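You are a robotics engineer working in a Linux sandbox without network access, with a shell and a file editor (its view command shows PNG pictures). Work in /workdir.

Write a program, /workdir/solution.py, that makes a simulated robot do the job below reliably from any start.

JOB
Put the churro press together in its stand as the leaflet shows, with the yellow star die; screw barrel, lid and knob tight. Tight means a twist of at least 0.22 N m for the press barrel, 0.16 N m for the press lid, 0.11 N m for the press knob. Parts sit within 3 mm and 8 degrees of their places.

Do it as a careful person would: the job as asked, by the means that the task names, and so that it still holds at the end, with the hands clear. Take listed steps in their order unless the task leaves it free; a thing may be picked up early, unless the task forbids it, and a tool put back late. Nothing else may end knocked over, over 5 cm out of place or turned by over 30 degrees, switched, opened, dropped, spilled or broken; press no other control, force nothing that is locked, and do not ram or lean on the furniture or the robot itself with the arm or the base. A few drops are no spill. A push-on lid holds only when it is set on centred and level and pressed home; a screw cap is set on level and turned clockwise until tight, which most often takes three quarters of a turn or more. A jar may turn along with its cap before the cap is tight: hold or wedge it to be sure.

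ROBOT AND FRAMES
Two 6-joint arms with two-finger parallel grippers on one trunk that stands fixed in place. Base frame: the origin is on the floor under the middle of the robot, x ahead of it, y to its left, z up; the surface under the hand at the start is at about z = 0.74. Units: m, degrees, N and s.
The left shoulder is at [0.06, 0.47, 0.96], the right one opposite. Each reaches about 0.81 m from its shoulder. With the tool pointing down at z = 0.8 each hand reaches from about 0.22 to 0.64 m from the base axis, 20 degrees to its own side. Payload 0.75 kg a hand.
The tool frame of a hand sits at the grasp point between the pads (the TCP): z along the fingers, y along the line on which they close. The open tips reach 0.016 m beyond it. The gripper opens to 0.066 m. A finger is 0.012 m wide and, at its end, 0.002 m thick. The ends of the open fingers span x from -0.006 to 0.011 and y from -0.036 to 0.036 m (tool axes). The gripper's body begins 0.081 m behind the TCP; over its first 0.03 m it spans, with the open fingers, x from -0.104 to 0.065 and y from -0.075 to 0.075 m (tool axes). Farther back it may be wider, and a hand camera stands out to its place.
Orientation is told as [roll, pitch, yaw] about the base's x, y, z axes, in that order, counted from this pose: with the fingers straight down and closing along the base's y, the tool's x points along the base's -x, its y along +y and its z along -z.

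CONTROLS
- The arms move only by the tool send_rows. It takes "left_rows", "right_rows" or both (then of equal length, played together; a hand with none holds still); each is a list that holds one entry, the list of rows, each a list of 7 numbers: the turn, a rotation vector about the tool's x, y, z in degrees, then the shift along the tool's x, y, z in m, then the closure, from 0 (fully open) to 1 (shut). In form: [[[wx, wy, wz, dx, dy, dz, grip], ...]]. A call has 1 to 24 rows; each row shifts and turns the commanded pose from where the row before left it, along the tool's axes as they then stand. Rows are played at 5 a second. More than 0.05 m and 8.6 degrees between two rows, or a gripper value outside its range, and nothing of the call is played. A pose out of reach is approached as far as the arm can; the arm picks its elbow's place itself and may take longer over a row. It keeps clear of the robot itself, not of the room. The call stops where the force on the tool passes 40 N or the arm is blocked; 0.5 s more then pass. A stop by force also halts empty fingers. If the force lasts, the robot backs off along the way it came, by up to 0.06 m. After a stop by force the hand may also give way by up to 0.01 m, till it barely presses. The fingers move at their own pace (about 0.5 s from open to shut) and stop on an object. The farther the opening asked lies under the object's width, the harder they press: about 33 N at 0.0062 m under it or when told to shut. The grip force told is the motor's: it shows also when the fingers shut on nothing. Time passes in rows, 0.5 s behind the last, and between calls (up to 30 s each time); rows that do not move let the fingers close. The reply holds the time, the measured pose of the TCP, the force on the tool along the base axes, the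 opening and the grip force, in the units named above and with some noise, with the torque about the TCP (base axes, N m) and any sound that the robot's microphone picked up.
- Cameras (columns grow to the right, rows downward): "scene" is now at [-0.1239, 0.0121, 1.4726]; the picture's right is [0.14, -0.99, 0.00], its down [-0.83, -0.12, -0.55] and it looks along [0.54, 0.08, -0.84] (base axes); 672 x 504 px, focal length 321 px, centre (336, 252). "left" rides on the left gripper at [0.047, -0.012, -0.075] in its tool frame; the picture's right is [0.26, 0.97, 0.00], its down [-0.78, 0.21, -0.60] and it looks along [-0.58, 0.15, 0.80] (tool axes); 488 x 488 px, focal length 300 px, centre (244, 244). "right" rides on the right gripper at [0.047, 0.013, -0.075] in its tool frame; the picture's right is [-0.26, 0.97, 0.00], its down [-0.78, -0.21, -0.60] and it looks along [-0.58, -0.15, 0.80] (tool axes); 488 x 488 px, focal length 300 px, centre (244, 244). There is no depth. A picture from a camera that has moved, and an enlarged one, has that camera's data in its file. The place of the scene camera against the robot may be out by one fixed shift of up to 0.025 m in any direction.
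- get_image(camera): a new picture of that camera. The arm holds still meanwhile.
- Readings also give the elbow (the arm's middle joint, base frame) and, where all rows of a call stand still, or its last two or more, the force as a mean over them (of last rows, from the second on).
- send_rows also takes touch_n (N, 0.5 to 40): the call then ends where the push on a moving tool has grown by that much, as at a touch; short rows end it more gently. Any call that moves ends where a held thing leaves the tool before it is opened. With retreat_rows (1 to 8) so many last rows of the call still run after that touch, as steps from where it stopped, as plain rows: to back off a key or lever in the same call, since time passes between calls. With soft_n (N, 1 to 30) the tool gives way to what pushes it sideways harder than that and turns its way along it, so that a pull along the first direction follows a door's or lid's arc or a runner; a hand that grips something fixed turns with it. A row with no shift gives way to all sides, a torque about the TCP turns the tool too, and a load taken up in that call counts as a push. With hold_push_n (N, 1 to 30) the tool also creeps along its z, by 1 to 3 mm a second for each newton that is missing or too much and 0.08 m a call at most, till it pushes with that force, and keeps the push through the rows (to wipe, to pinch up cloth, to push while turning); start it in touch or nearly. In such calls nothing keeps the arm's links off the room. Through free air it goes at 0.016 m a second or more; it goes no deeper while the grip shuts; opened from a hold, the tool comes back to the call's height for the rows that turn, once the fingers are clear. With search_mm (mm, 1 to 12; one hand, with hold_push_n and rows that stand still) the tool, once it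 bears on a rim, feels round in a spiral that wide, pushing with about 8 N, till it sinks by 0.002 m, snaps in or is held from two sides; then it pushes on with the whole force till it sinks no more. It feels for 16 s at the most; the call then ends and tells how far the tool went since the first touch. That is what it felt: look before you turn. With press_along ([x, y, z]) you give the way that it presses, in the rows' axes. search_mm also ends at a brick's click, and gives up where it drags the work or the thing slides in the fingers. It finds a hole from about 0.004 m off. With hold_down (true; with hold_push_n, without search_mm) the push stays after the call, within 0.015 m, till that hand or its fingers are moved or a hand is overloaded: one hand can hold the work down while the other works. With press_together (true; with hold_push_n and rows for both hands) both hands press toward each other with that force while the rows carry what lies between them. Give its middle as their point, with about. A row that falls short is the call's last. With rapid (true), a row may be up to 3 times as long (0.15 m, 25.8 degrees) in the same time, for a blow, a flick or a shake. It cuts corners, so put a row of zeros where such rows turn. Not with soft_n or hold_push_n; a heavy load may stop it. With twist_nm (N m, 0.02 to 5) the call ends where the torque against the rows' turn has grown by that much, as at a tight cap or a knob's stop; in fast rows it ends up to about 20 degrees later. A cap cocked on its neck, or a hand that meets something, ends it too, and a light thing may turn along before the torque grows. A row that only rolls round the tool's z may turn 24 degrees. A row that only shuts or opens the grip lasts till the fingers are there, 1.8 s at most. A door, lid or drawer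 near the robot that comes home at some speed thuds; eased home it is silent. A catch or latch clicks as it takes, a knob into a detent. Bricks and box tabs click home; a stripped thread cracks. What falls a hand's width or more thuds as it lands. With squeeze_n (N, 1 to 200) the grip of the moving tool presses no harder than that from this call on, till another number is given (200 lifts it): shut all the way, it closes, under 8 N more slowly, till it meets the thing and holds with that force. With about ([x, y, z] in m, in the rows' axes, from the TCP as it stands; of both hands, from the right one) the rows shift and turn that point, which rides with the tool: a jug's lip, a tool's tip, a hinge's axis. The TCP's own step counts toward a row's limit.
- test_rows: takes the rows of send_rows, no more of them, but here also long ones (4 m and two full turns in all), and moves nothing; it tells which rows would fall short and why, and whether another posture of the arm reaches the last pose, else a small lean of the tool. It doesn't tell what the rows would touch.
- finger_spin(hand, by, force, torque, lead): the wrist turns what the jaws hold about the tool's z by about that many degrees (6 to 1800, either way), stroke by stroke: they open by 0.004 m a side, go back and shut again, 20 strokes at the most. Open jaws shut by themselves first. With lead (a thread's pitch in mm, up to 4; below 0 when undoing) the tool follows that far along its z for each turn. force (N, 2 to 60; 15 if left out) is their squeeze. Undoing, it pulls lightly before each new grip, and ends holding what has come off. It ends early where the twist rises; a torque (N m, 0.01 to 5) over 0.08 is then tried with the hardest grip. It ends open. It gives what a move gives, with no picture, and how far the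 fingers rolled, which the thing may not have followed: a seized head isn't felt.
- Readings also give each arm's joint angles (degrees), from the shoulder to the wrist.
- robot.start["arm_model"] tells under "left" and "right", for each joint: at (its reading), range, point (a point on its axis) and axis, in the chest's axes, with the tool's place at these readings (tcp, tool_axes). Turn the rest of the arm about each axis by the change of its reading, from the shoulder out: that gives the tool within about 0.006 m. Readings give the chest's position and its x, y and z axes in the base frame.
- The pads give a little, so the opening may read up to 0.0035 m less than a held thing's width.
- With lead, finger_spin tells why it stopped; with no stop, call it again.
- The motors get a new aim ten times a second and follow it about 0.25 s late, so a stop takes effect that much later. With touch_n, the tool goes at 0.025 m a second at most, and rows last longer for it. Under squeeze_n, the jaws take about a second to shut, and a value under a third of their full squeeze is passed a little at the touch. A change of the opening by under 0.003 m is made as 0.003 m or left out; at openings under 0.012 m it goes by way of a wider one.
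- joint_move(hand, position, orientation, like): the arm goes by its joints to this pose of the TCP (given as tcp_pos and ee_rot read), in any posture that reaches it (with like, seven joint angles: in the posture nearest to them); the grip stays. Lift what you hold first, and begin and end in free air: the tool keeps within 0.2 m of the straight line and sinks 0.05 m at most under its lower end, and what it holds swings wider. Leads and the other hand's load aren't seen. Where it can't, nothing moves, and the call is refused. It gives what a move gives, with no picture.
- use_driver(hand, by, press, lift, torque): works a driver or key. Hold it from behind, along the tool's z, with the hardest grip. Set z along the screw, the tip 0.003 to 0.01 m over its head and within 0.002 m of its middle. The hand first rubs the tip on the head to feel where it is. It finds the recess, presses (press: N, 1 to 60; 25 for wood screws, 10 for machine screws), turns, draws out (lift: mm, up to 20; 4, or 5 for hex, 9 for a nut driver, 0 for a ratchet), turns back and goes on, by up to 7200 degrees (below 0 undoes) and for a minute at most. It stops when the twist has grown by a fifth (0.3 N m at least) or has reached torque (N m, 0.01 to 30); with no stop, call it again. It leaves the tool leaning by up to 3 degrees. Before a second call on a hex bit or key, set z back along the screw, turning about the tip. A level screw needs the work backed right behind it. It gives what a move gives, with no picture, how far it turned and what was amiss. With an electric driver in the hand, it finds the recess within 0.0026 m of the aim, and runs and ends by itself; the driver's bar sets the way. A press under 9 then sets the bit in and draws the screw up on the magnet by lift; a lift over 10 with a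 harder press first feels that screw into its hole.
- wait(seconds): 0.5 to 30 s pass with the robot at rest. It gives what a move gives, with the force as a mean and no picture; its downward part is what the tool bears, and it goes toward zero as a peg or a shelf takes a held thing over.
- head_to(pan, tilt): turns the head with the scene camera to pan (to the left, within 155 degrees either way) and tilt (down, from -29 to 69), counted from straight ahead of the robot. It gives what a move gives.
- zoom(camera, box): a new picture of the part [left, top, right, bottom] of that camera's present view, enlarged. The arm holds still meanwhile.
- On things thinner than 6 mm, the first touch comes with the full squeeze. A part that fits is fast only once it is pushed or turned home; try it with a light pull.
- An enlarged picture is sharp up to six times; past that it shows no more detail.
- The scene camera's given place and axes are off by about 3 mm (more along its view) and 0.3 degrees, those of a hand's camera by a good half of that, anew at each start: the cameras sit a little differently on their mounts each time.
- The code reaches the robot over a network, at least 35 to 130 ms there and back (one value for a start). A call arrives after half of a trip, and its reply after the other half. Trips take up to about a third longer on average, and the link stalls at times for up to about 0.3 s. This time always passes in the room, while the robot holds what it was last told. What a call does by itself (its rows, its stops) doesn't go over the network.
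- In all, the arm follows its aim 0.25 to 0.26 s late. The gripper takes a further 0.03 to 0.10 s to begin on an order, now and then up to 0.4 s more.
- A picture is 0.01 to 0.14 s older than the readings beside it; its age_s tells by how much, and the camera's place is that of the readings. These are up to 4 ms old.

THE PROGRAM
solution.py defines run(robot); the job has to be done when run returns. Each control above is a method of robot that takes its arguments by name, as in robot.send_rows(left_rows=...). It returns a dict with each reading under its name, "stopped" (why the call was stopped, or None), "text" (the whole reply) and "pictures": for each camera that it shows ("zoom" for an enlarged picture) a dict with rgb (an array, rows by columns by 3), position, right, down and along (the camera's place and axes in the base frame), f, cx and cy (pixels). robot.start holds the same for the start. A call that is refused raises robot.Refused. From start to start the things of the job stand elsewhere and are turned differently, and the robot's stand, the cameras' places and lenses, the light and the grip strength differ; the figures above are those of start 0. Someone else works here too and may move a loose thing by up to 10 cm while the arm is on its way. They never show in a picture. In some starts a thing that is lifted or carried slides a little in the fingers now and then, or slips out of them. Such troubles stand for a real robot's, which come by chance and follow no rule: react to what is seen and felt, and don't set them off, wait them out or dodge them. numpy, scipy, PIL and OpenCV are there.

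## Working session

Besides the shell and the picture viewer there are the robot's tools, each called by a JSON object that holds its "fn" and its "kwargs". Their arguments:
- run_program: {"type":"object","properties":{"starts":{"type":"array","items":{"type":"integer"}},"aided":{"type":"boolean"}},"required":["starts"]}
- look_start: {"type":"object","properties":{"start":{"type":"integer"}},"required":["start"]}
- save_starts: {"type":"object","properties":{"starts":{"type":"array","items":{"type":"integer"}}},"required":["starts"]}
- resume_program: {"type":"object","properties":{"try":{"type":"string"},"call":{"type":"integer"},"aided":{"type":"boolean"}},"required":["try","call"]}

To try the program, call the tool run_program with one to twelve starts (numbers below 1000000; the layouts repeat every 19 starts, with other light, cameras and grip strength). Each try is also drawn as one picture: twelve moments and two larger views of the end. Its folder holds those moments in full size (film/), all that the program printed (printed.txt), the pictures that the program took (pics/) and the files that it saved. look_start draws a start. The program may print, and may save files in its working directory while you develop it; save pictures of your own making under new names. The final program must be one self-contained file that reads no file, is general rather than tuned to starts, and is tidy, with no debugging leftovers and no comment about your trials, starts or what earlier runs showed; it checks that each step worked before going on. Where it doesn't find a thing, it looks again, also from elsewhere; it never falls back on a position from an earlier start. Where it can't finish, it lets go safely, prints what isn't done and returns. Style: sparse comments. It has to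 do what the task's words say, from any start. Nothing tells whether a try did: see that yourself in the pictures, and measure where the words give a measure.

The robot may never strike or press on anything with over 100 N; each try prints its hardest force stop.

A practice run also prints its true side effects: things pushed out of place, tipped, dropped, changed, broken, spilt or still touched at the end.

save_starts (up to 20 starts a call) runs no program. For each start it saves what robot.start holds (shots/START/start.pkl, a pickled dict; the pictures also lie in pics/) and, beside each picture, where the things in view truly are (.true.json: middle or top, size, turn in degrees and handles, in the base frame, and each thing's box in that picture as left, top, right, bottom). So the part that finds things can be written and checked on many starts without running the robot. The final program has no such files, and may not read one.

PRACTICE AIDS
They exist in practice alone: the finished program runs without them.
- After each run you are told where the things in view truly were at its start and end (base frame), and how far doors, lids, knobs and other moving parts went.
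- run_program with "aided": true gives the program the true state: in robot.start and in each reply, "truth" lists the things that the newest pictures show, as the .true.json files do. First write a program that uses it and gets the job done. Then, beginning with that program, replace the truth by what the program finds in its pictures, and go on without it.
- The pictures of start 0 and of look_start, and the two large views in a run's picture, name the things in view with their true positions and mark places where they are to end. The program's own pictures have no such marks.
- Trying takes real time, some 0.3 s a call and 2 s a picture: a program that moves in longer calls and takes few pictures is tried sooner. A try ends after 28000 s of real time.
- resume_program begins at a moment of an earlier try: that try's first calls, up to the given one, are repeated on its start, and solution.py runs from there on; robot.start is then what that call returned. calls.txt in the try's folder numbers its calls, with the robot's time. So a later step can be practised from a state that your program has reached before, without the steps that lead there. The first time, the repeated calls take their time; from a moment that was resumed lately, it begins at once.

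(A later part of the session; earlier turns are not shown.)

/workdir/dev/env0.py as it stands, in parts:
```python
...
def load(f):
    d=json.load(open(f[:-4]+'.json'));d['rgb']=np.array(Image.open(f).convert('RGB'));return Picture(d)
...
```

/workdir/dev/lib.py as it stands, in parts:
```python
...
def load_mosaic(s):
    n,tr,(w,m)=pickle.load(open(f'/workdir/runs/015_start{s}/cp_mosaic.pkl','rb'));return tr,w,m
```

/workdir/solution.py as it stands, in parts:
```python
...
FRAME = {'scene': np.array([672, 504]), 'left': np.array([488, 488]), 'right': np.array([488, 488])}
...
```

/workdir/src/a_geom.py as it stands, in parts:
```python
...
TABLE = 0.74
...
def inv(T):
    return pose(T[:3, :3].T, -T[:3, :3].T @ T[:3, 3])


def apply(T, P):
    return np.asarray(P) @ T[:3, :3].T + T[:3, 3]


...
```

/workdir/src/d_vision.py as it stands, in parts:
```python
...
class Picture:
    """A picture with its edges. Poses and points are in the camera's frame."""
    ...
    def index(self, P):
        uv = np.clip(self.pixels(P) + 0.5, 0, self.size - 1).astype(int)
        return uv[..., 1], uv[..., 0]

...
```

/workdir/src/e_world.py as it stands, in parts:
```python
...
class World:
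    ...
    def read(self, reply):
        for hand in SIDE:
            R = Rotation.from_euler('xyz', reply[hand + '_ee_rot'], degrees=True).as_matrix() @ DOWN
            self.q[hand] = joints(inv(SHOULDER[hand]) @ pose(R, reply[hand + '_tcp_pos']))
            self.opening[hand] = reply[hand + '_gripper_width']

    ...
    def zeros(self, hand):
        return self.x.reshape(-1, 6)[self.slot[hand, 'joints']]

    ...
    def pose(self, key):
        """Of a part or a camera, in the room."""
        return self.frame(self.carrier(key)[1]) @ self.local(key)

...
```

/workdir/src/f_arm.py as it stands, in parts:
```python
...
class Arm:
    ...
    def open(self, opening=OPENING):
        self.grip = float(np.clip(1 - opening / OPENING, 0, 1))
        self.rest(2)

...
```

```bash
cd /workdir && cat dev/z_dev.py dev/build.py dev/ed.py dev/lib.py dev/u7.py dev/x4.py dev/x8.py; grep -n "def drag" -A45 dev/x1.py
```

```text
# ---- development aids
import os, pickle, json, time, sys, traceback
np.set_printoptions(precision=2, suppress=True, linewidth=200)
cv2.setNumThreads(1)
NAMES={'stand':'press stand','ring':'nozzle ring','die':'star die','seal':'sealing ring','barrel':'press barrel','piston':'press piston','lid':'press lid','bar':'handle bar','knob':'press knob'}
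class DEV: n=0; clock=0; truth={}; log=None; shots=0
def note(*a):
    if DEV.log is None: DEV.log=open('log.txt','a')
    print('%4d %5.0f'%(DEV.n,DEV.clock),*a,file=DEV.log,flush=True)
def show(d): return '['+' '.join('%5.2f'%v for v in np.r_[d[:3]/MM,d[3:]/DEG])+']'
def where(T): return '(%.1f %.1f %.1f lean %.1f yaw %.0f)'%(*(T[:3,3]/MM),lean(T)/DEG,heading(T[:3,0])/DEG)
def extra_text(r):
    return ' | '.join(l for l in r['text'].split('\n') if not l.startswith(('clock','left_','right_','chest','head pan')))
def overlay(picture,name,T,hidden,img=None,col=(0,255,255)):
    if img is None: img=picture.rgb.copy()
    for p in picture.outline(SHAPES[name],T,hidden)[1]: cv2.circle(img,tuple(np.round(p*16).astype(int).tolist()),12,col,-1,cv2.LINE_AA,4)
    return img
def save_img(tag,img):
    os.makedirs('fit',exist_ok=True);cv2.imwrite('fit/%04d_%s.jpg'%(DEV.n,tag),img[...,::-1],[1,88])
def note_fit(world,picture,camera,name,T,fit,hidden):
    C=world.pose(camera);A,B=C@T,C@fit.T
    d=np.r_[B[:3,3]-A[:3,3],rotvec(B[:3,:3]@A[:3,:3].T)]
    note('  see %-6s %-5s score %.2f share %.2f chi %5.1f'%(name,camera,fit.score,fit.share,world.surprise(camera,name,fit)),show(d),where(B))
    save_img(camera+'_'+name,overlay(picture,name,fit.T,hidden))
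class Spy:
    def __init__(s,robot): s._r=robot;s.start=robot.start;s.Refused=robot.Refused;s.see(robot.start)
    def see(s,r):
        DEV.clock=r.get('clock',DEV.clock)
        for t in r.get('truth',[]) or []: DEV.truth[t['name']]=dict(t,n=DEV.n)
    def __getattr__(s,name):
        if name.startswith('_'): raise AttributeError(name)
        def f(**k):
            DEV.n+=1;r=getattr(s._r,name)(**k);s.see(r)
            pickle.dump((DEV.n,name,k,{a:b for a,b in r.items() if a not in('pictures','truth')}),open('calls.pkl','ab'))
            x=extra_text(r) if 'clock' in r else ''
            if 'ound' in x or 'heard' in x: note('SOUND',x)
            return r
        return f
    def __reduce__(s): return (int,())
def truth(name):
    t=DEV.truth.get(NAMES.get(name,name))
    return t and 'TRUE@%d %s y%d t%s'%(t['n'],t['centre'],t['yaw'],t['tilt'])
def true_pose(name):
    t=DEV.truth[NAMES.get(name,name)]
    return pose(rz(t['yaw']*DEG),[*t['centre'][:2],t['centre'][2]-t['size'][2]/2])
def start_number(): return int(os.getcwd().split('start')[-1].split('_')[0])
def truth_world(world):
    for t in json.load(open([f for f in __import__('glob').glob('/workdir/shots/%d/pics/*scene*.true.json'%(start_number()%19))][0]))['things']: DEV.truth.setdefault(t['name'],dict(t,n=0))
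    for n in NAMES:
        if n=='stand': world.put(n,pose(true_pose(n)[:3,:3],[*true_pose(n)[:2,3],TABLE]),[5,5,.1],[.05,.05,2])
        else: world.put(n,true_pose(n),5,8 if n=='die' else 1)
    for n in('nozzle tray','barrel tray'): world.fixtures[n]=(Shape().solid(rectangle(260,200),0,5.5).solid(rectangle(260,200),0,18,rectangle(250,190)),true_pose(n))
    T=true_pose('nozzle tray')
    for y in(-.08,.08): world.fixtures['die%f'%y]=(SHAPES['die'],shifted(T,[-.045,y,.009]))
    world.fixtures['platform']=(Shape().solid(rectangle(600,1400),0,105),pose(p=[-.13,0,TABLE]))
    L=Shape().solid(rectangle(200,900),0,310);L.zone=True
    world.fixtures['leaflet']=(L,pose(ry(.38),[T[0,3]+.16,T[1,3]-.28,TABLE])@pose(p=[.1,0,0]))
    L=Shape().solid(rectangle(280,280),0,85);L.zone=True
    world.fixtures['basket']=(L,pose(p=[T[0,3]+.26,T[1,3]+.245,TABLE]))
def load_calls(d):
    f=open(d+'/calls.pkl','rb');L=[]
    while 1:
        try: L.append(pickle.load(f))
        except EOFError: return L
def note_lag(a,kind,slack): pickle.dump((a.hand,kind,a.q,a.aim,slack,a.world.held(a.hand)),open('lag.pkl','ab'))
def fake_module():
    import types
    m=types.ModuleType(__name__);m.__dict__.update(globals());sys.modules[__name__]=m
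def checkpoint(tag,obj):
    fake_module();pickle.dump((DEV.n,DEV.truth,obj),open('cp_%s.pkl'%tag,'wb'));note('CHECKPOINT',tag,DEV.n)
CAND=[]
def note_candidate(name,tilt,C,fit,worth): CAND.append((worth,tilt,C@fit.T,fit))
import sys,glob,re
src=''.join(open(f).read() for f in sorted(glob.glob('/workdir/src/*.py')))
if sys.argv[1]=='final':
    out='\n'.join(l for l in src.split('\n') if not re.match(r'\s*note(_\w+)?\(',l))
    out=out.replace(' as refusal:',':').rstrip('\n')+'\n'
else:
    out="import os\nos.environ['OPENBLAS_NUM_THREADS']='1'\n"+src+open('/workdir/dev/z_dev.py').read()+''.join(open('/workdir/dev/'+f).read() for f in sys.argv[1:])
compile(out,'solution.py','exec')
open('/workdir/solution.py','w').write(out);print(len(out.split('\n')),'lines')
def sub(f,*pairs):
    f='/workdir/'+(f if '/' in f else 'src/'+f);s=open(f).read()
    for a,b in zip(pairs[::2],pairs[1::2]):
        assert s.count(a)==1,(f,a,s.count(a));s=s.replace(a,b)
    open(f,'w').write(s)
def cut(f,a,b,new):
    f='/workdir/'+(f if '/' in f else 'src/'+f);s=open(f).read();i=s.index(a);j=s.index(b,i) if b else len(s);open(f,'w').write(s[:i]+new+s[j:])
import glob,sys,os
sys.path.insert(0,'/workdir/dev')
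from mont import mont
for f in sorted(glob.glob('/workdir/src/*.py'))+['/workdir/dev/z_dev.py']: exec(compile(open(f).read(),f,'exec'))
DEV.log=sys.stdout
import types
_m=types.ModuleType('<run_path>');_m.__dict__.update(globals());sys.modules['<run_path>']=_m
def load_mosaic(s):
    n,tr,(w,m)=pickle.load(open(f'/workdir/runs/015_start{s}/cp_mosaic.pkl','rb'));return tr,w,m
exec(open('/workdir/dev/lib.py').read())
TN=dict(NAMES,**{'green die':'flat die','white die':'round die'})
for s in map(int,sys.argv[1:]):
    tr,w0,m=load_mosaic(s);p=Picture(m['scene']);w=World();w.q,w.opening=w0.q,w0.opening;d=m['scene']
    w.unknown('scene',pose(Rotation.from_matrix(np.stack([d['right'],d['down'],d['along']],1)).as_matrix(),d['position']),covariance(12,.35))
    img=p.rgb.copy();o=[];t0=time.time();off=0
    for n in LOOKS:
        if n in('stand','tray'): g=Ground(p,w)
        CAND.clear();t=time.time();fit=search(p,w,'scene',n,g.open);t=time.time()-t
        if fit is None: o.append('%s NONE(%.2f)'%(n,max([c[0] for c in CAND]+[0])));continue
        T=w.pose('scene')@fit.T;mid=lambda T:apply(T,UP*SHAPES[n].height/2)
        rival=max([c[0] for c in CAND if norm(c[2][:3,3]-T[:3,3])>.025]+[0])
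        w.lay(n,T);w.learn('scene',n,fit);overlay(p,n,fit.T,w.screen('scene',[n]),img);e=''
        if TN.get(n) in tr:
            e=mid(w.pose(n))-tr[TN[n]]['centre']
            if n=='stand': off=e
            e=e-off;e='' if norm(e)<.01 and abs(lean(T)/DEG-tr[TN[n]]['tilt'])<5 else ' ERR %s %.0f/%d'%((e/MM).round(),lean(T)/DEG,tr[TN[n]]['tilt'])
        o.append('%s %.2f/%.2f%s%s'%(n[:3]+n[-2:],max(c[0] for c in CAND if c[3] is fit),rival,e,' %.0fs'%t if t>3 else ''))
    g=Ground(p,w);top=p.rgb[p.index(apply(inv(w.pose('scene')),GRID))].copy();top[~g.open]//=3;top[(g.inset>0)&(g.inset<.005)]=(0,0,255);top[g.room>.035,2]=255
    for sh,T in g.bulks: top[abs(outside(sh.solids[0][0],(GRID-T[:3,3]).reshape(-1,3))).reshape(top.shape[:2])<.003]=(255,0,0)
    cv2.imwrite('v/g%d.png'%s,top[::-1,::-1,::-1])
    print(s,'%.0fs'%(time.time()-t0),' | '.join(o).replace('0.','.'));cv2.imwrite('v/m%d.png'%s,img[...,::-1])
def mosaic(robot,camera,zoom,left,top,cols,rows):
    w,h=FRAME[camera]/zoom
    T=[[robot.zoom(camera=camera,box=[left+i*w,top+j*h,left+(i+1)*w,top+(j+1)*h])['pictures']['zoom'] for i in range(cols)] for j in range(rows)]
    note([(t['f'],t['cx'],t['cy'],t['rgb'].shape) for r in T for t in r])
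    return dict(T[0][0],rgb=np.vstack([np.hstack([t['rgb'] for t in r]) for r in T]))
def screw(eyes,arm,name,torque,pitch=2*MM,fast=0,force=60):
    total=0;w=arm.world;tip=UP*GR[name][1]*MM
    z0=w.pose(name)[2,3]
    for stroke in range(6):
        while arm.q[5]<158*DEG:
            step=min(90,fast-total,160-arm.q[5]/DEG) if total<fast-5 else 2 if abs(arm.twist)>.17 else 5
            arm.roll(step*DEG,10*DEG,pitch*step/360);total+=step
            note('  screw %d'%total,'twist %.2f'%arm.twist,'lag6 %.2f'%((arm.aim-arm.q)[5]/DEG),where(w.pose(name)),arm.reply[arm.hand+'_wrist_force'],arm.opening)
            if abs(arm.twist)>torque: break
            if int(total)%90<5: eyes.check(name,'scene');note(truth(name),truth('barrel'),truth('piston'),truth('bar'))
        tight=abs(arm.twist)>torque
        for k in range(3): arm.rest(4);note('   rest twist %.2f'%arm.twist)
        eyes.check(name,'scene');note(truth(name),truth('stand'),truth('ring'),truth('piston'))
        T=w.pose(name);arm.relax();arm.open(min(OPENING,arm.opening+.016));w.put(name,T,1.5,1.5)
        if tight: break
        arm.glide(shifted(arm.tool,UP*.02));arm.follow(np.array([arm.q,np.r_[arm.q[:5],-155*DEG]]));eyes.check(name,arm.hand);eyes.check(name,'scene')
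        T=w.pose(name);G=grasp(name,0);c=apply(T,UP*GR[name][0]*MM)
        R=levelled(arm.tool@pose(DOWN))[:3,:3]@DOWN;goal=pose(R,c-R@tip);note('regrip',where(T),truth(name))
        arm.approach(goal,tip,.004);arm.lower(goal,tip,.002);arm.close(force);w.put(name,inv(arm.tool)@w.pose(name),1,2,arm.hand);eyes.check(name,arm.hand);note('in hand',w.local(name)[:3,3]/MM)
    arm.glide(shifted(arm.tool,UP*.09));arm.open();eyes.check(name,arm.hand);eyes.check(name,'scene')
    note('SCREWED',name,total,show(offset(w.pose('stand'),w.pose(name))),truth(name),truth('stand'))
def hover2(eyes,arm,name,z,base,h,q6=0):
    w=arm.world;spot=lambda z:np.r_[apply(w.pose(base),UP*h)[:2],TABLE+z]
    Rs=[w.pose('stand')[:3,:3]@rz(a) for a in yaws(name)];q=w.joints(arm.hand,np.array([pose(R,spot(z+.025)) for R in Rs])@inv(w.local(name)))
    i=(abs(q[:,5]-q6)+100*(leeway(q)<0)).argmin();note('HOVER',name,np.degrees(q[i]))
    eyes.check(base,'scene');arm.travel(q[i]);eyes.check(base,'scene');eyes.check(name,'scene');eyes.check(base,arm.hand);eyes.check(name,arm.hand)
    L=w.local(name)
    at=lambda z:pose(Rs[i],spot(z))@inv(L)
    arm.approach(at(z),L[:3,3],.007)
    return at,L[:3,3]
def run(robot):
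    try:
        full=start_number()%19==3
        robot,world,arms,eyes=setup(robot,['left','right'] if full else [])
        out={'scene':mosaic(robot,'scene',4,84,120,3,2)}
        for h in SIDE: out[h]=mosaic(robot,h,2,0,0,2,2)
        checkpoint('mosaic',(world,out))
        if not full: return
        a=arms['right']
        drag(eyes,a,np.array([.27,-.03]));a.park();a=arms['left']
        pick(eyes,a,'ring');at,p=hover(eyes,a,'ring',.0506);note('left',a.lower(at(.037),p,.0146)/MM);release(eyes,a,'ring',.0398)
        pick(eyes,a,'die');at,p=hover(eyes,a,'die',.0636-.0097);note('left',a.lower(at(.0636-.0135+.0005),p,.0045)/MM);release(eyes,a,'die',.033)
        pick(eyes,a,'seal',8);at,p=hover(eyes,a,'seal',.0636);note('left',a.lower(at(.0636-.0012),p,.002)/MM);release(eyes,a,'seal',.0518)
        a.park();a=arms['right']
        pick(eyes,a,'barrel',60);at,p=hover(eyes,a,'barrel',.0636,-2.6);note('left',a.lower(at(.050),p,.0146)/MM)
        screw(eyes,a,'barrel',.4,2.5*MM,1040)
        checkpoint('barrel',(world,arms,eyes))
        pick(eyes,a,'piston',60);at,p=hover2(eyes,a,'piston',.186,'barrel',.1295);note('left',a.lower(at(.175),p,.012)/MM);a.glide(at(.12),.03);a.glide(at(.07),.03);note('left',a.lower(at(.045),p,.013)/MM);note(where(world.pose('piston')));release(eyes,a,'piston',.052)
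        checkpoint('piston',(world,arms,eyes))
        pick(eyes,a,'lid',60);at,p=hover2(eyes,a,'lid',.24,'piston',.19,-2.6);note('left',a.lower(at(.2),p,.037,.002)/MM);note('left',a.lower(at(.165),p,.022,.002)/MM)
        screw(eyes,a,'lid',.33)
        checkpoint('lid',(world,arms,eyes))
        pick(eyes,a,'bar',30);at,p=hover2(eyes,a,'bar',.248,'piston',.195);note('left',a.lower(at(.215),p,.037,.002)/MM);note(where(world.pose('bar')));release(eyes,a,'bar',.223)
        checkpoint('bar',(world,arms,eyes))
        pick(eyes,a,'knob',60);at,p=hover2(eyes,a,'knob',.248,'piston',.195,-2.6);note('left',a.lower(at(.23),p,.022)/MM)
        checkpoint('knob',(world,arms,eyes))
        screw(eyes,a,'knob',.25,1.5*MM)
    except Exception: note(traceback.format_exc());print(traceback.format_exc())
def resume(robot,f):
    fake_module()
    DEV.n,DEV.truth,(world,arms,eyes)=pickle.load(open(f,'rb'));robot=Spy(robot);eyes.robot=robot
    for a in arms.values(): a.robot=robot;del a.slack;a.lost=True
    job=Job.__new__(Job);job.robot,job.world,job.arms,job.eyes,job.turned=robot,world,arms,eyes,dict.fromkeys(THREADS,0.)
    return job
def seize(self, arm, name, grip, goal):
    way=goal[:3,2];arm.open(grip.width+.02);arm.glide(backed(goal,.016));arm.line_up(goal,PAD,way,.5*MM);arm.close(grip.force)
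    note('CLOSED', name, '%.1f' % (arm.opening / MM), arm.reply[arm.hand + '_grip_force'], show(arm.miss(goal, PAD)))
def run(robot):
    try:
        job=resume(robot,'/workdir/runs/016_start22/cp_bar.pkl');w=job.world;a=job.arms['right'];e=job.eyes
        w.sights=w.sights[:45];e.check('stand','scene')
        for n in list(SEATS)[:-2]: w.put(n,shifted(w.pose('stand'),UP*SEATS[n].rest),[.5,.5,.3],.6,'stand')
        job.robot.get_image(camera='scene');w.put('bar',true_pose('bar'),3,1)
        tr=lambda *N:' '.join('%s %s y%s t%s;'%(n,DEV.truth[NAMES[n]]['centre'],DEV.truth[NAMES[n]]['yaw'],DEV.truth[NAMES[n]]['tilt']) for n in N)
        if w.pose('bar')[2,3]<.8:
            g=[g for g in GRIPS['bar'] if not g.tilt][0]
            job.pick(a,'bar',g);job.insert(a,'bar',g);job.leave(a,'bar',.05,.2223)
        g=[g for g in GRIPS['knob'] if not g.tilt][0]
        job.pick(a,'knob',g);job.insert(a,'knob',g)
        checkpoint('knob',(w,job.arms,e));Job.seize=seize
        total=0
        for stroke,F in enumerate([15]*7+[22,30,10]):
            if stroke:
                a.roll(-160*DEG-a.q[5],20*DEG);e.check('knob','right');G=turns('knob')@g.T;T=w.pose('knob')@G;goal=T[((T[:,:3,:3]*a.tool[:3,:3]).sum((1,2))).argmax()]
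                m=a.miss(goal,PAD);note('OFF',show(m))
                if norm(m[:2])>.001 or abs(m[2])>.002: a.line_up(goal@pose(rz(m[5])),PAD,-UP,.6*MM)
                T=w.pose('knob');a.close(60);w.put('knob',T,1,1,'right')
            a.press(F);note('PRESS',F)
            while a.q[5]<155*DEG and abs(a.twist)<.35:
                step=min(80 if total<2050 else 10,160-a.q[5]/DEG);a.roll(step*DEG,8*DEG,MM*step/360);total+=step
                note('  screw %d'%total,'%.2f lag %.2f'%(a.twist,(a.aim-a.q)[5]/DEG),where(w.pose('knob')),a.reply['right_wrist_force'])
                if stroke>6 and a.q[5]>-1: break
            e.picture('scene',apply(w.pose('knob'),SHAPES['knob'].skin()),.05);note('T',total,tr('knob','piston','bar'))
            t=a.twist;T=w.pose('knob');a.relax();a.open(.05);w.put('knob',pose(levelled(T)[:3,:3],[*w.pose('stand')[:2,3],T[2,3]]),1,[.6,.6,3],'stand')
            if abs(t)>.35: break
        a.glide(backed(a.tool,.04));a.park();e.check('knob','scene');note('T',total,tr('knob','piston','bar'))
        checkpoint('end',(w,job.arms,e))
    except Exception: note(traceback.format_exc());print(traceback.format_exc()[-300:])
49:def drag(eyes,arm,spot):
50-    w=arm.world;back=pose(p=[0,0,-.05]);op=.026
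51-    for attempt in range(3):
52-        S=w.pose('stand');d=np.r_[spot-S[:2,3],0]
53-        opts=[(a,t,f) for a in yaws('stand') for t in np.radians(np.arange(-50,51,10)) for f in(0,np.pi)]
54-        Gs=np.array([grasp('stand',a,t)@pose(rz(f)) for a,t,f in opts]);Q=[w.joints(arm.hand,X) for X in(S@Gs,S@Gs@back,shifted(S,d)@Gs)]
55-        c=np.min([arm.clearance(q,['stand'],op) for q in Q],0)
56-        cost=np.array([abs(t) for a,t,f in opts])*2-np.minimum(c,.02)*200+100*(np.min([leeway(q) for q in Q],0)<0)-((S@Gs)[:,:3,3]-S[:3,3])@unit(d)*20+.1*abs(Q[0][:,5])
57-        i=cost.argmin();note('DRAG',cost[i],np.degrees(opts[i]),c[i],np.degrees(Q[0][i]))
58-        arm.open();arm.travel(Q[1][i])
59-        if not eyes.check('stand',arm.hand): eyes.check('stand','scene');w.put('stand',true_pose('stand'),3,1);continue
60-        break
61-    goal=w.pose('stand')@Gs[i];arm.open(op);arm.glide(shifted(goal,UP*.03));arm.approach(goal,UP*.012,.012);arm.lower(goal,UP*.012,step=.003);arm.close(60)
62-    note('closed',arm.opening,arm.reply[arm.hand+'_grip_force'])
63-    A=frames(arm.aim)[-1];n=int(norm(d)/.01)
64-    for k in range(1,n+4):
65-        arm.play([joints(shifted(A,d*(k-j)/n+UP*.006)) for j in(.75,.5,.25,0)])
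66-        note('  drag',k,show(arm.miss(shifted(goal,d*k/n),UP*.012)),arm.reply[arm.hand+'_wrist_force'],arm.opening)
67-        if (arm.tool[:3,3]-goal[:3,3])@unit(d)>norm(d)-.004: break
68-    arm.relax();T=levelled(arm.tool@inv(Gs[i]));T[2,3]=TABLE;w.put('stand',T,[5,5,.1],[.05,.05,8]);arm.open(op);arm.glide(shifted(arm.tool,UP*.05));arm.open()
69-    ok=eyes.check('stand',arm.hand);note('DRAGGED',where(w.pose('stand')),truth('stand'))
70-    if not ok: w.put('stand',true_pose('stand'),3,1)
71-def screw(eyes,arm,name,at,p,torque,pitch=2*MM):
72-    total=0;w=arm.world
73-    for stroke in range(4):
74-        while arm.q[5]<150*DEG:
75-            arm.roll(10*DEG,5*DEG,pitch/36);total+=10
76-            note('  screw',total,'twist %.2f'%arm.twist,'lag6 %.2f'%((arm.aim-arm.q)[5]/DEG),show(arm.miss(at,p)),arm.reply[arm.hand+'_wrist_force'],arm.opening)
77-            if abs(arm.twist)>torque: break
78-            if total%90==0: eyes.check(name,'scene');note(truth(name),truth('stand'),truth('piston'),truth('bar'))
79-        eyes.check(name,arm.hand);note(truth(name),truth('stand'))
80-        if abs(arm.twist)>torque: return
81-        arm.relax();arm.open(min(OPENING,arm.opening+.012));arm.roll(-280*DEG,20*DEG);arm.close(60)
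```

View /workdir/v/m7.png

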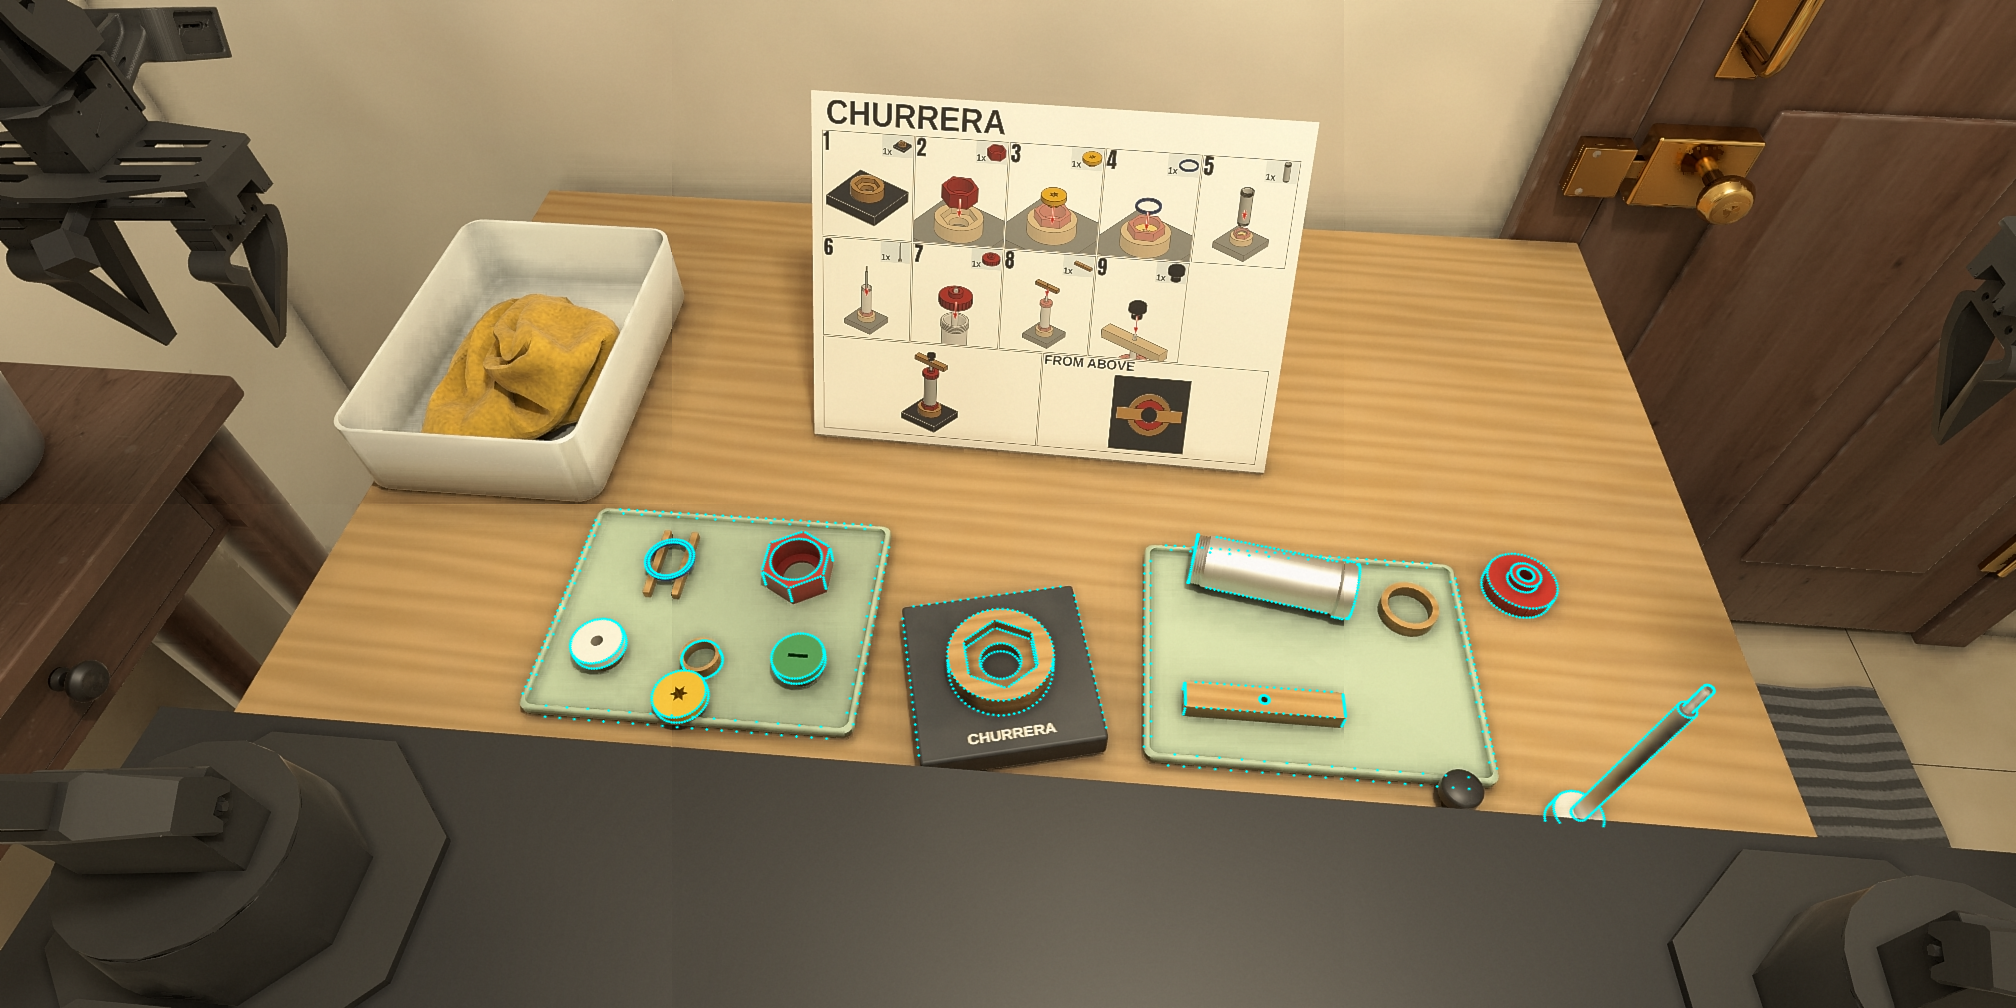

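```bash
cd /workdir && cat dev/u8.py dev/lay.py dev/mont.py; ls shots | head -30; ls runs | tr '\n' ' '
```

```text
exec(open('/workdir/dev/lib.py').read())
L=[]
for a in sys.argv[1:]:
    s,n,k=a.split(':');s,k=int(s),int(k);n=NAMES.get(n,n)
    tr,w,m=load_mosaic(s);p=Picture(m['scene']);u,v=p.pixels(apply(inv(w.pose('scene')),tr[n]['centre'])).astype(int)
    L.append(cv2.resize(cv2.imread('v/m%d.png'%s)[v-k:v+k,u-k:u+k],(400,400),interpolation=cv2.INTER_CUBIC))
cv2.imwrite('v/a.png',np.vstack([np.hstack(L[i:i+4]) for i in range(0,len(L),4)]))
import json,pickle
names=['press stand','nozzle ring','star die','sealing ring','press barrel','press piston','press lid','handle bar','press knob','nozzle tray','barrel tray','churro press leaflet','flat die','round die']
D={}
for s in range(19):
    T={}
    for c in ['left','right','scene']:
        for t in json.load(open(f'shots/{s}/pics/000_{c}.true.json'))['things']: T[t['name']]=t
    D[s]=T
for n in names:
    print(n, set(tuple(D[s][n]['size']) for s in D if n in D[s]))
    print('  '+' | '.join(f"{s}:{D[s][n]['centre'][0]:.3f},{D[s][n]['centre'][1]:.3f},{D[s][n]['centre'][2]:.3f} y{D[s][n]['yaw']:.0f}"+(f" T{D[s][n]['tilt']}" if D[s][n]['tilt'] else '') if n in D[s] else f'{s}:--' for s in D))
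print(set(n for s in D for n in D[s])-set(names))
for s in range(19):
    p=pickle.load(open(f'shots/{s}/start.pkl','rb'))
    print(s,p['left_tcp_pos'],p['right_tcp_pos'],p['head pan, tilt'],p['pictures']['scene']['position'],p['pictures']['scene']['f'],p['pictures']['left']['f'],p['chest position'])
import sys
from PIL import Image, ImageDraw
def mont(files,out,cols=2,scale=1.0,label=True):
    ims=[Image.open(f).convert('RGB') if isinstance(f,str) else Image.fromarray(f) for f in files]
    ims=[i.resize((int(i.width*scale),int(i.height*scale)),Image.LANCZOS) for i in ims]
    w=max(i.width for i in ims);h=max(i.height for i in ims)
    rows=(len(ims)+cols-1)//cols
    M=Image.new('RGB',(w*cols,h*rows))
    for k,i in enumerate(ims):
        if label and isinstance(files[k],str):
            p=files[k].split('/'); ImageDraw.Draw(i).text((2,2),(p[-3]+' ' if len(p)>2 else '')+p[-1][:-4],fill=(0,255,255))
        M.paste(i,((k%cols)*w,(k//cols)*h))
    M.save(out)
if __name__=='__main__':
    mont(sys.argv[4:],sys.argv[1],int(sys.argv[2]),float(sys.argv[3]))
0
1
10
11
12
13
14
15
16
17
18
2
3
4
5
6
7
8
9
002_start0 003_start0 004_start1 004_start3 005_start1 005_start13 005_start14 005_start18 005_start2 005_start4 006_start1 006_start2 007_start1 008_start2 009_start2 010_start10 010_start18 010_start4 010_start5 011_start10 011_start18 011_start5 012_start10 012_start18 012_start5 013_start10 013_start5 014_start12 014_start14 014_start2 014_start3 015_start0 015_start10 015_start11 015_start12 015_start16 015_start22 015_start3 015_start41 015_start5 015_start6 015_start7 015_start9 016_start22 017_start2 018_start2 019_start22 020_start22 021_start22 
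```

```bash
cd /workdir && python3 dev/lay.py | head -24 | sed 's/0\.\([0-9][0-9][0-9]\)/\1/g'
```

```text
press stand {(0.14, 0.14, 051)}
  0:506,087,765 y68 | 1:458,028,765 y-96 | 2:484,-013,765 y-95 | 3:329,-011,765 y-3 | 4:377,080,765 y-173 | 5:373,210,765 y-86 | 6:519,055,765 y96 | 7:294,042,765 y-76 | 8:535,040,765 y75 | 9:411,098,765 y86 | 10:341,147,765 y-69 | 11:577,028,765 y80 | 12:430,-002,765 y-179 | 13:481,143,765 y177 | 14:474,-012,765 y92 | 15:504,001,765 y-81 | 16:460,046,765 y-88 | 17:524,131,765 y180 | 18:367,139,765 y-20
nozzle ring {(051, 059, 024)}
  0:483,270,758 y-90 | 1:472,235,758 y-54 | 2:475,133,758 y82 | 3:452,164,758 y47 | 4:503,302,758 y176 | 5:370,362,758 y158 | 6:475,249,758 y8 | 7:383,220,758 y-90 | 8:487,246,758 y-166 | 9:472,307,758 y-13 | 10:383,320,758 y-90 | 11:533,220,758 y-90 | 12:504,170,758 y177 | 13:454,318,758 y14 | 14:426,169,758 y-91 | 15:494,212,758 y95 | 16:476,254,758 y-1 | 17:534,341,758 y-135 | 18:419,360,758 y-162
star die {(041, 041, 018)}
  0:496,436,759 y73 T42 | 1:305,298,749 y177 | 2:311,270,749 y45 | 3:343,230,758 y-90 | 4:310,349,749 y72 | 5:355,535,755 y-2 | 6:325,312,750 y151 T8 | 7:254,284,755 y-82 | 8:366,279,756 y28 T8 | 9:372,346,756 y134 T9 | 10:293,380,758 y-90 | 11:375,299,750 y126 T8 | 12:418,237,756 y114 T9 | 13:259,412,749 y-107 | 14:404,343,755 y-2 | 15:385,230,758 y-90 | 16:322,311,750 y-53 T7 | 17:443,380,758 y-90 | 18:343,380,758 y-90
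sealing ring {(041, 041, 004)}
  0:483,380,756 y-90 | 1:483,330,756 y-90 | 2:483,280,756 y-90 | 3:433,280,756 y-90 | 4:483,380,756 y-90 | 5:383,480,756 y-90 | 6:483,330,756 y-90 | 7:383,330,756 y-90 | 8:483,330,756 y-90 | 9:483,380,756 y-90 | 10:383,430,756 y-90 | 11:533,330,756 y-90 | 12:533,280,756 y-90 | 13:433,430,756 y-90 | 14:428,279,756 y-91 | 15:475,279,756 y-90 | 16:482,326,756 y-90 | 17:533,430,756 y-90 | 18:433,430,756 y-90
press barrel {(047, 047, 0.13)}
  0:488,-065,811 y-90 | 1:491,-102,811 y19 | 2:445,-160,811 y-32 | 3:444,-146,811 y-69 | 4:491,-061,811 y-90 | 5:339,041,811 y171 | 6:491,-113,811 y-93 | 7:402,-172,768 y79 T89 | 8:454,-103,811 y20 | 9:453,-061,768 y-114 T90 | 10:317,-009,768 y172 T89 | 11:560,-107,811 y-117 | 12:538,-165,811 y-90 | 13:443,-051,811 y-90 | 14:443,-181,811 y83 | 15:469,-173,768 y-148 T89 | 16:491,-170,768 y95 T89 | 17:559,-001,811 y14 | 18:431,002,811 y-146
press piston {(034, 034, 196)}
  0:445,-316,838 y-177 | 1:557,-294,838 y165 | 2:530,-418,838 y57 | 3:424,-428,838 y-12 | 4:520,-327,838 y138 | 5:386,-075,844 y-23 | 6:505,-371,838 y-98 | 7:217,-378,838 y-133 | 8:410,-347,838 y90 | 9:363,-307,838 y71 | 10:208,-120,838 y-11 | 11:581,-374,838 y49 | 12:535,-262,844 y-174 | 13:321,-193,844 y56 | 14:269,-294,838 y43 | 15:510,-423,838 y179 | 16:517,-383,838 y-6 | 17:400,-286,838 y18 | 18:507,-199,838 y-159
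press lid {(056, 056, 022)}
  0:483,-150,757 y-90 | 1:499,-204,757 y58 | 2:421,-437,751 y103 | 3:292,-417,751 y98 | 4:487,-146,757 y-90 | 5:397,-224,751 y56 | 6:467,-216,757 y-22 | 7:424,-384,751 y105 | 8:514,-366,751 y-124 | 9:476,-170,757 y-132 | 10:383,-100,757 y-90 | 11:510,-233,757 y108 | 12:553,-408,751 y26 | 13:401,-176,757 y103 | 14:454,-273,757 y-171 | 15:371,-432,751 y-16 | 16:412,-386,751 y-123 | 17:535,-117,757 y25 | 18:466,-284,751 y160
handle bar {(0.12, 022, 016)}
  0:388,-110,754 y-90 | 1:403,-188,754 y61 | 2:388,-210,754 y-90 | 3:338,-210,754 y-90 | 4:383,-084,754 y107 | 5:288,-010,754 y-90 | 6:388,-152,754 y-93 | 7:288,-160,754 y-90 | 8:388,-160,754 y-90 | 9:386,-118,754 y-87 | 10:226,018,748 y-89 | 11:438,-160,754 y-90 | 12:438,-210,754 y-90 | 13:341,-070,754 y-90 | 14:338,-210,754 y-90 | 15:388,-210,754 y-90 | 16:402,-166,754 y50 | 17:438,-060,754 y-90 | 18:338,-060,754 y-90
press knob {(0.03, 0.03, 027)}
  0:551,-167,753 y-34 | 1:330,-340,753 y135 | 2:327,-320,753 y85 | 3:479,-425,753 y-166 | 4:347,-331,753 y36 | 5:264,-157,759 y-132 | 6:427,-382,753 y-90 | 7:227,-297,753 y-85 | 8:304,-247,753 y160 | 9:445,-292,753 y40 | 10:420,-216,759 y155 | 11:362,-275,753 y-176 | 12:410,-318,759 y151 | 13:256,-174,753 y-53 | 14:359,-416,753 y118 | 15:278,-313,753 y152 | 16:494,-248,759 y-110 | 17:322,-234,753 y66 | 18:305,-174,759 y-26
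nozzle tray {(0.26, 0.2, 018)}
  0:438,330,749 y-90 | 1:438,280,749 y-90 | 2:438,230,749 y-90 | 3:388,230,749 y-90 | 4:438,330,749 y-90 | 5:338,430,749 y-90 | 6:438,280,749 y-90 | 7:338,280,749 y-90 | 8:438,280,749 y-90 | 9:438,330,749 y-90 | 10:338,380,749 y-90 | 11:488,280,749 y-90 | 12:488,230,749 y-90 | 13:388,380,749 y-90 | 14:382,229,749 y-91 | 15:430,229,749 y-90 | 16:437,276,749 y-90 | 17:488,380,749 y-90 | 18:388,380,749 y-90
barrel tray {(0.26, 0.2, 018)}
  0:438,-150,749 y-90 | 1:438,-200,749 y-90 | 2:438,-250,749 y-90 | 3:388,-250,749 y-90 | 4:442,-146,749 y-90 | 5:338,-050,749 y-90 | 6:436,-195,749 y-93 | 7:338,-200,749 y-90 | 8:438,-200,749 y-90 | 9:438,-150,749 y-90 | 10:338,-100,749 y-90 | 11:488,-200,749 y-90 | 12:488,-250,749 y-90 | 13:393,-136,749 y-90 | 14:388,-250,749 y-90 | 15:438,-250,749 y-90 | 16:438,-200,749 y-90 | 17:488,-100,749 y-90 | 18:388,-100,749 y-90
churro press leaflet {(0.42, 193, 265)}
  0:732,056,873 y-95 | 1:-- | 2:-- | 3:687,-044,873 y-93 | 4:-- | 5:635,152,873 y-94 | 6:732,040,873 y-86 | 7:637,028,873 y-92 | 8:-- | 9:732,-038,873 y-87 | 10:638,140,873 y-90 | 11:-- | 12:-- | 13:682,106,873 y-87 | 14:-- | 15:-- | 16:-- | 17:-- | 18:687,090,873 y-100Exception ignored on flushing sys.stdout:
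BrokenPipeError: [Errno 32] Broken pipe
```

```bash
cd /workdir && cat > dev/u9.py <<'E'
exec(open('/workdir/dev/lib.py').read())
for s in [3,22,41,0,5,6,7,9,10,11,12,16]:
    tr,w,m=load_mosaic(s);p=Picture(m['scene'])
    hsv=cv2.cvtColor(cv2.blur(p.rgb,(3,3)).astype(np.float32)/255,cv2.COLOR_RGB2HSV)
    def at(P):
        return hsv[p.index(apply(inv(w.pose('scene')),P))]
    c=np.array(tr['barrel tray']['centre']);rng=np.random.default_rng(0)
    P=np.c_[c[0]+rng.uniform(.1,.4,500),c[1]+rng.uniform(-.3,-.08,500),np.full(500,TABLE)]
    f=lambda X:' '.join('%d/%.2f/%.2f'%tuple(r) for r in np.percentile(X,[5,50,95],axis=0))
    k=np.array(tr['press knob']['centre'])+np.c_[rng.uniform(-.008,.008,(100,2)),np.full(100,.012)] if 'press knob' in tr else P
    print(s,'table',f(at(P)),'| knob',f(at(k)),'| tray',f(at(c+np.c_[rng.uniform(-.02,.0,50),rng.uniform(-.02,.02,50),np.zeros(50)]))[13:26])
E
export OPENBLAS_NUM_THREADS=1; python3 dev/u9.py
```

```text
3 table 30/0.53/0.64 31/0.55/0.69 32/0.58/0.74 | knob 24/0.21/0.18 29/0.24/0.20 32/0.50/0.26 | tray 65/0.21/0.76 
22 table 32/0.55/0.53 33/0.58/0.58 34/0.60/0.62 | knob 32/0.24/0.14 35/0.27/0.16 39/0.39/0.19 | tray 68/0.26/0.63 
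41 table 32/0.50/0.53 33/0.53/0.58 35/0.55/0.62 | knob 25/0.14/0.15 34/0.19/0.16 42/0.49/0.23 | tray 80/0.20/0.65 
0 table 33/0.50/0.58 34/0.52/0.63 35/0.55/0.67 | knob 33/0.13/0.18 37/0.16/0.19 44/0.24/0.22 | tray 81/0.20/0.66 
5 table 32/0.54/0.70 33/0.56/0.74 34/0.58/0.79 | knob 29/0.18/0.21 34/0.22/0.26 38/0.25/0.44 | tray 67/0.23/0.77 
6 table 32/0.53/0.66 32/0.55/0.71 33/0.58/0.75 | knob 25/0.19/0.18 29/0.23/0.21 34/0.26/0.31 | tray 64/0.22/0.70 
7 table 33/0.53/0.77 34/0.55/0.83 34/0.58/0.87 | knob 35/0.19/0.26 37/0.22/0.30 39/0.24/0.54 | tray 67/0.23/0.88 
9 table 34/0.17/0.66 35/0.50/0.71 39/0.53/0.83 | knob 29/0.09/0.19 34/0.13/0.22 42/0.17/0.33 | tray 83/0.18/0.71 
10 table 31/0.54/0.55 32/0.56/0.59 33/0.58/0.64 | knob 29/0.19/0.15 32/0.22/0.17 38/0.26/0.25 | tray 68/0.22/0.60 
11 table 33/0.40/0.59 34/0.54/0.67 35/0.56/0.73 | knob 32/0.15/0.20 35/0.18/0.24 40/0.21/0.37 | tray 72/0.21/0.70 
12 table 37/0.47/0.60 38/0.50/0.65 39/0.53/0.69 | knob 49/0.08/0.19 59/0.10/0.22 70/0.12/0.36 | tray 93/0.20/0.76 
16 table 31/0.50/0.81 32/0.53/0.87 33/0.55/0.93 | knob 27/0.14/0.25 32/0.19/0.28 34/0.23/0.42 | tray 70/0.20/0.85 
```

```bash
cd /workdir && cat > dev/u9.py <<'E'
exec(open('/workdir/dev/lib.py').read())
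def bal(rgb):
    rgb=np.float32(rgb)/255;h=cv2.cvtColor(rgb,cv2.COLOR_RGB2HSV);m=cv2.inRange(h,(26,.42,.35),(44,.68,1))>0
    return np.array([.7,.53,.32])/np.median(rgb[m],0),m.mean()
for s in range(19):
    p=pickle.load(open(f'shots/{s}/start.pkl','rb'));o=''
    for c in FRAME:
        g,f=bal(p['pictures'][c]['rgb']);o+=' %s %.2f'%(g,f)
        if s in(3,0,5,6,7,9,10,11,12,16): o+=' %s'%(bal(load_mosaic(s)[2][c]['rgb'])[0]/g)
    print(s,o)
E
export OPENBLAS_NUM_THREADS=1; python3 dev/u9.py
```

```text
0  [0.96 0.91 0.88] 0.13 [1.19 1.22 1.24] [0.97 0.98 0.93] 0.33 [1.17 1.18 1.17] [0.91 0.86 0.78] 0.40 [1.15 1.16 1.14]
1  [0.87 0.86 0.86] 0.13 [0.92 0.92 0.92] 0.39 [0.75 0.76 0.74] 0.35
2  [0.93 0.93 0.91] 0.12 [0.94 0.91 0.86] 0.37 [1.06 1.02 0.98] 0.34
3  [1.04 1.06 1.03] 0.12 [1.02 1.02 1.04] [1.48 1.34 1.26] 0.17 [1.06 1.06 1.05] [1.07 0.97 0.91] 0.27 [1.28 1.32 1.32]
4  [1.23 1.2  1.22] 0.13 [0.98 0.99 1.02] 0.40 [1.05 1.   0.98] 0.35
5  [0.83 0.83 0.84] 0.14 [1.19 1.21 1.21] [1.17 1.16 1.17] 0.25 [1.17 1.21 1.19] [1.11 1.12 1.13] 0.27 [0.97 0.98 0.95]
6  [0.85 0.85 0.84] 0.14 [1.19 1.2  1.21] [1.   1.02 1.01] 0.34 [1.03 1.03 1.03] [0.85 0.85 0.82] 0.35 [1.14 1.13 1.11]
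7  [0.93 0.92 0.92] 0.12 [0.96 0.96 0.99] [1.21 1.13 1.06] 0.19 [0.85 0.83 0.85] [0.79 0.79 0.79] 0.37 [1.11 1.1  1.08]
8  [1.13 1.15 1.18] 0.14 [1.14 1.11 1.1 ] 0.35 [0.94 0.95 0.96] 0.39
9  [0.87 0.82 0.78] 0.11 [1.19 1.21 1.21] [0.99 0.99 1.  ] 0.42 [1.19 1.21 1.22] [1.   1.02 1.05] 0.31 [1.02 1.03 1.  ]
10  [0.99 0.98 0.98] 0.11 [1.28 1.33 1.34] [1.02 0.99 0.96] 0.31 [1.23 1.26 1.27] [0.89 0.86 0.85] 0.33 [1.2  1.22 1.22]
11  [0.92 0.89 0.87] 0.13 [1.14 1.16 1.17] [0.98 0.95 0.91] 0.44 [1.14 1.14 1.12] [0.99 0.97 0.91] 0.43 [1.15 1.15 1.15]
12  [0.95 0.87 0.84] 0.12 [1.13 1.15 1.15] [0.99 0.91 0.88] 0.31 [1.19 1.19 1.18] [0.88 0.85 0.84] 0.39 [1.12 1.13 1.13]
13  [0.79 0.78 0.77] 0.13 [0.83 0.81 0.83] 0.28 [0.79 0.78 0.78] 0.38
14  [0.99 0.95 0.94] 0.11 [0.96 0.96 0.95] 0.36 [0.94 0.93 0.92] 0.37
15  [1.27 1.31 1.3 ] 0.15 [1.21 1.25 1.24] 0.38 [1.01 1.05 1.03] 0.36
16  [0.73 0.72 0.68] 0.11 [1.15 1.18 1.19] [1.05 1.03 0.98] 0.33 [1.27 1.27 1.24] [1.   0.99 0.95] 0.34 [1.16 1.17 1.15]
17  [1.2  1.16 1.13] 0.10 [1.17 1.17 1.18] 0.38 [1.1  1.09 1.06] 0.41
18  [0.78 0.73 0.7 ] 0.09 [0.94 0.94 0.92] 0.34 [0.8  0.77 0.72] 0.32
```

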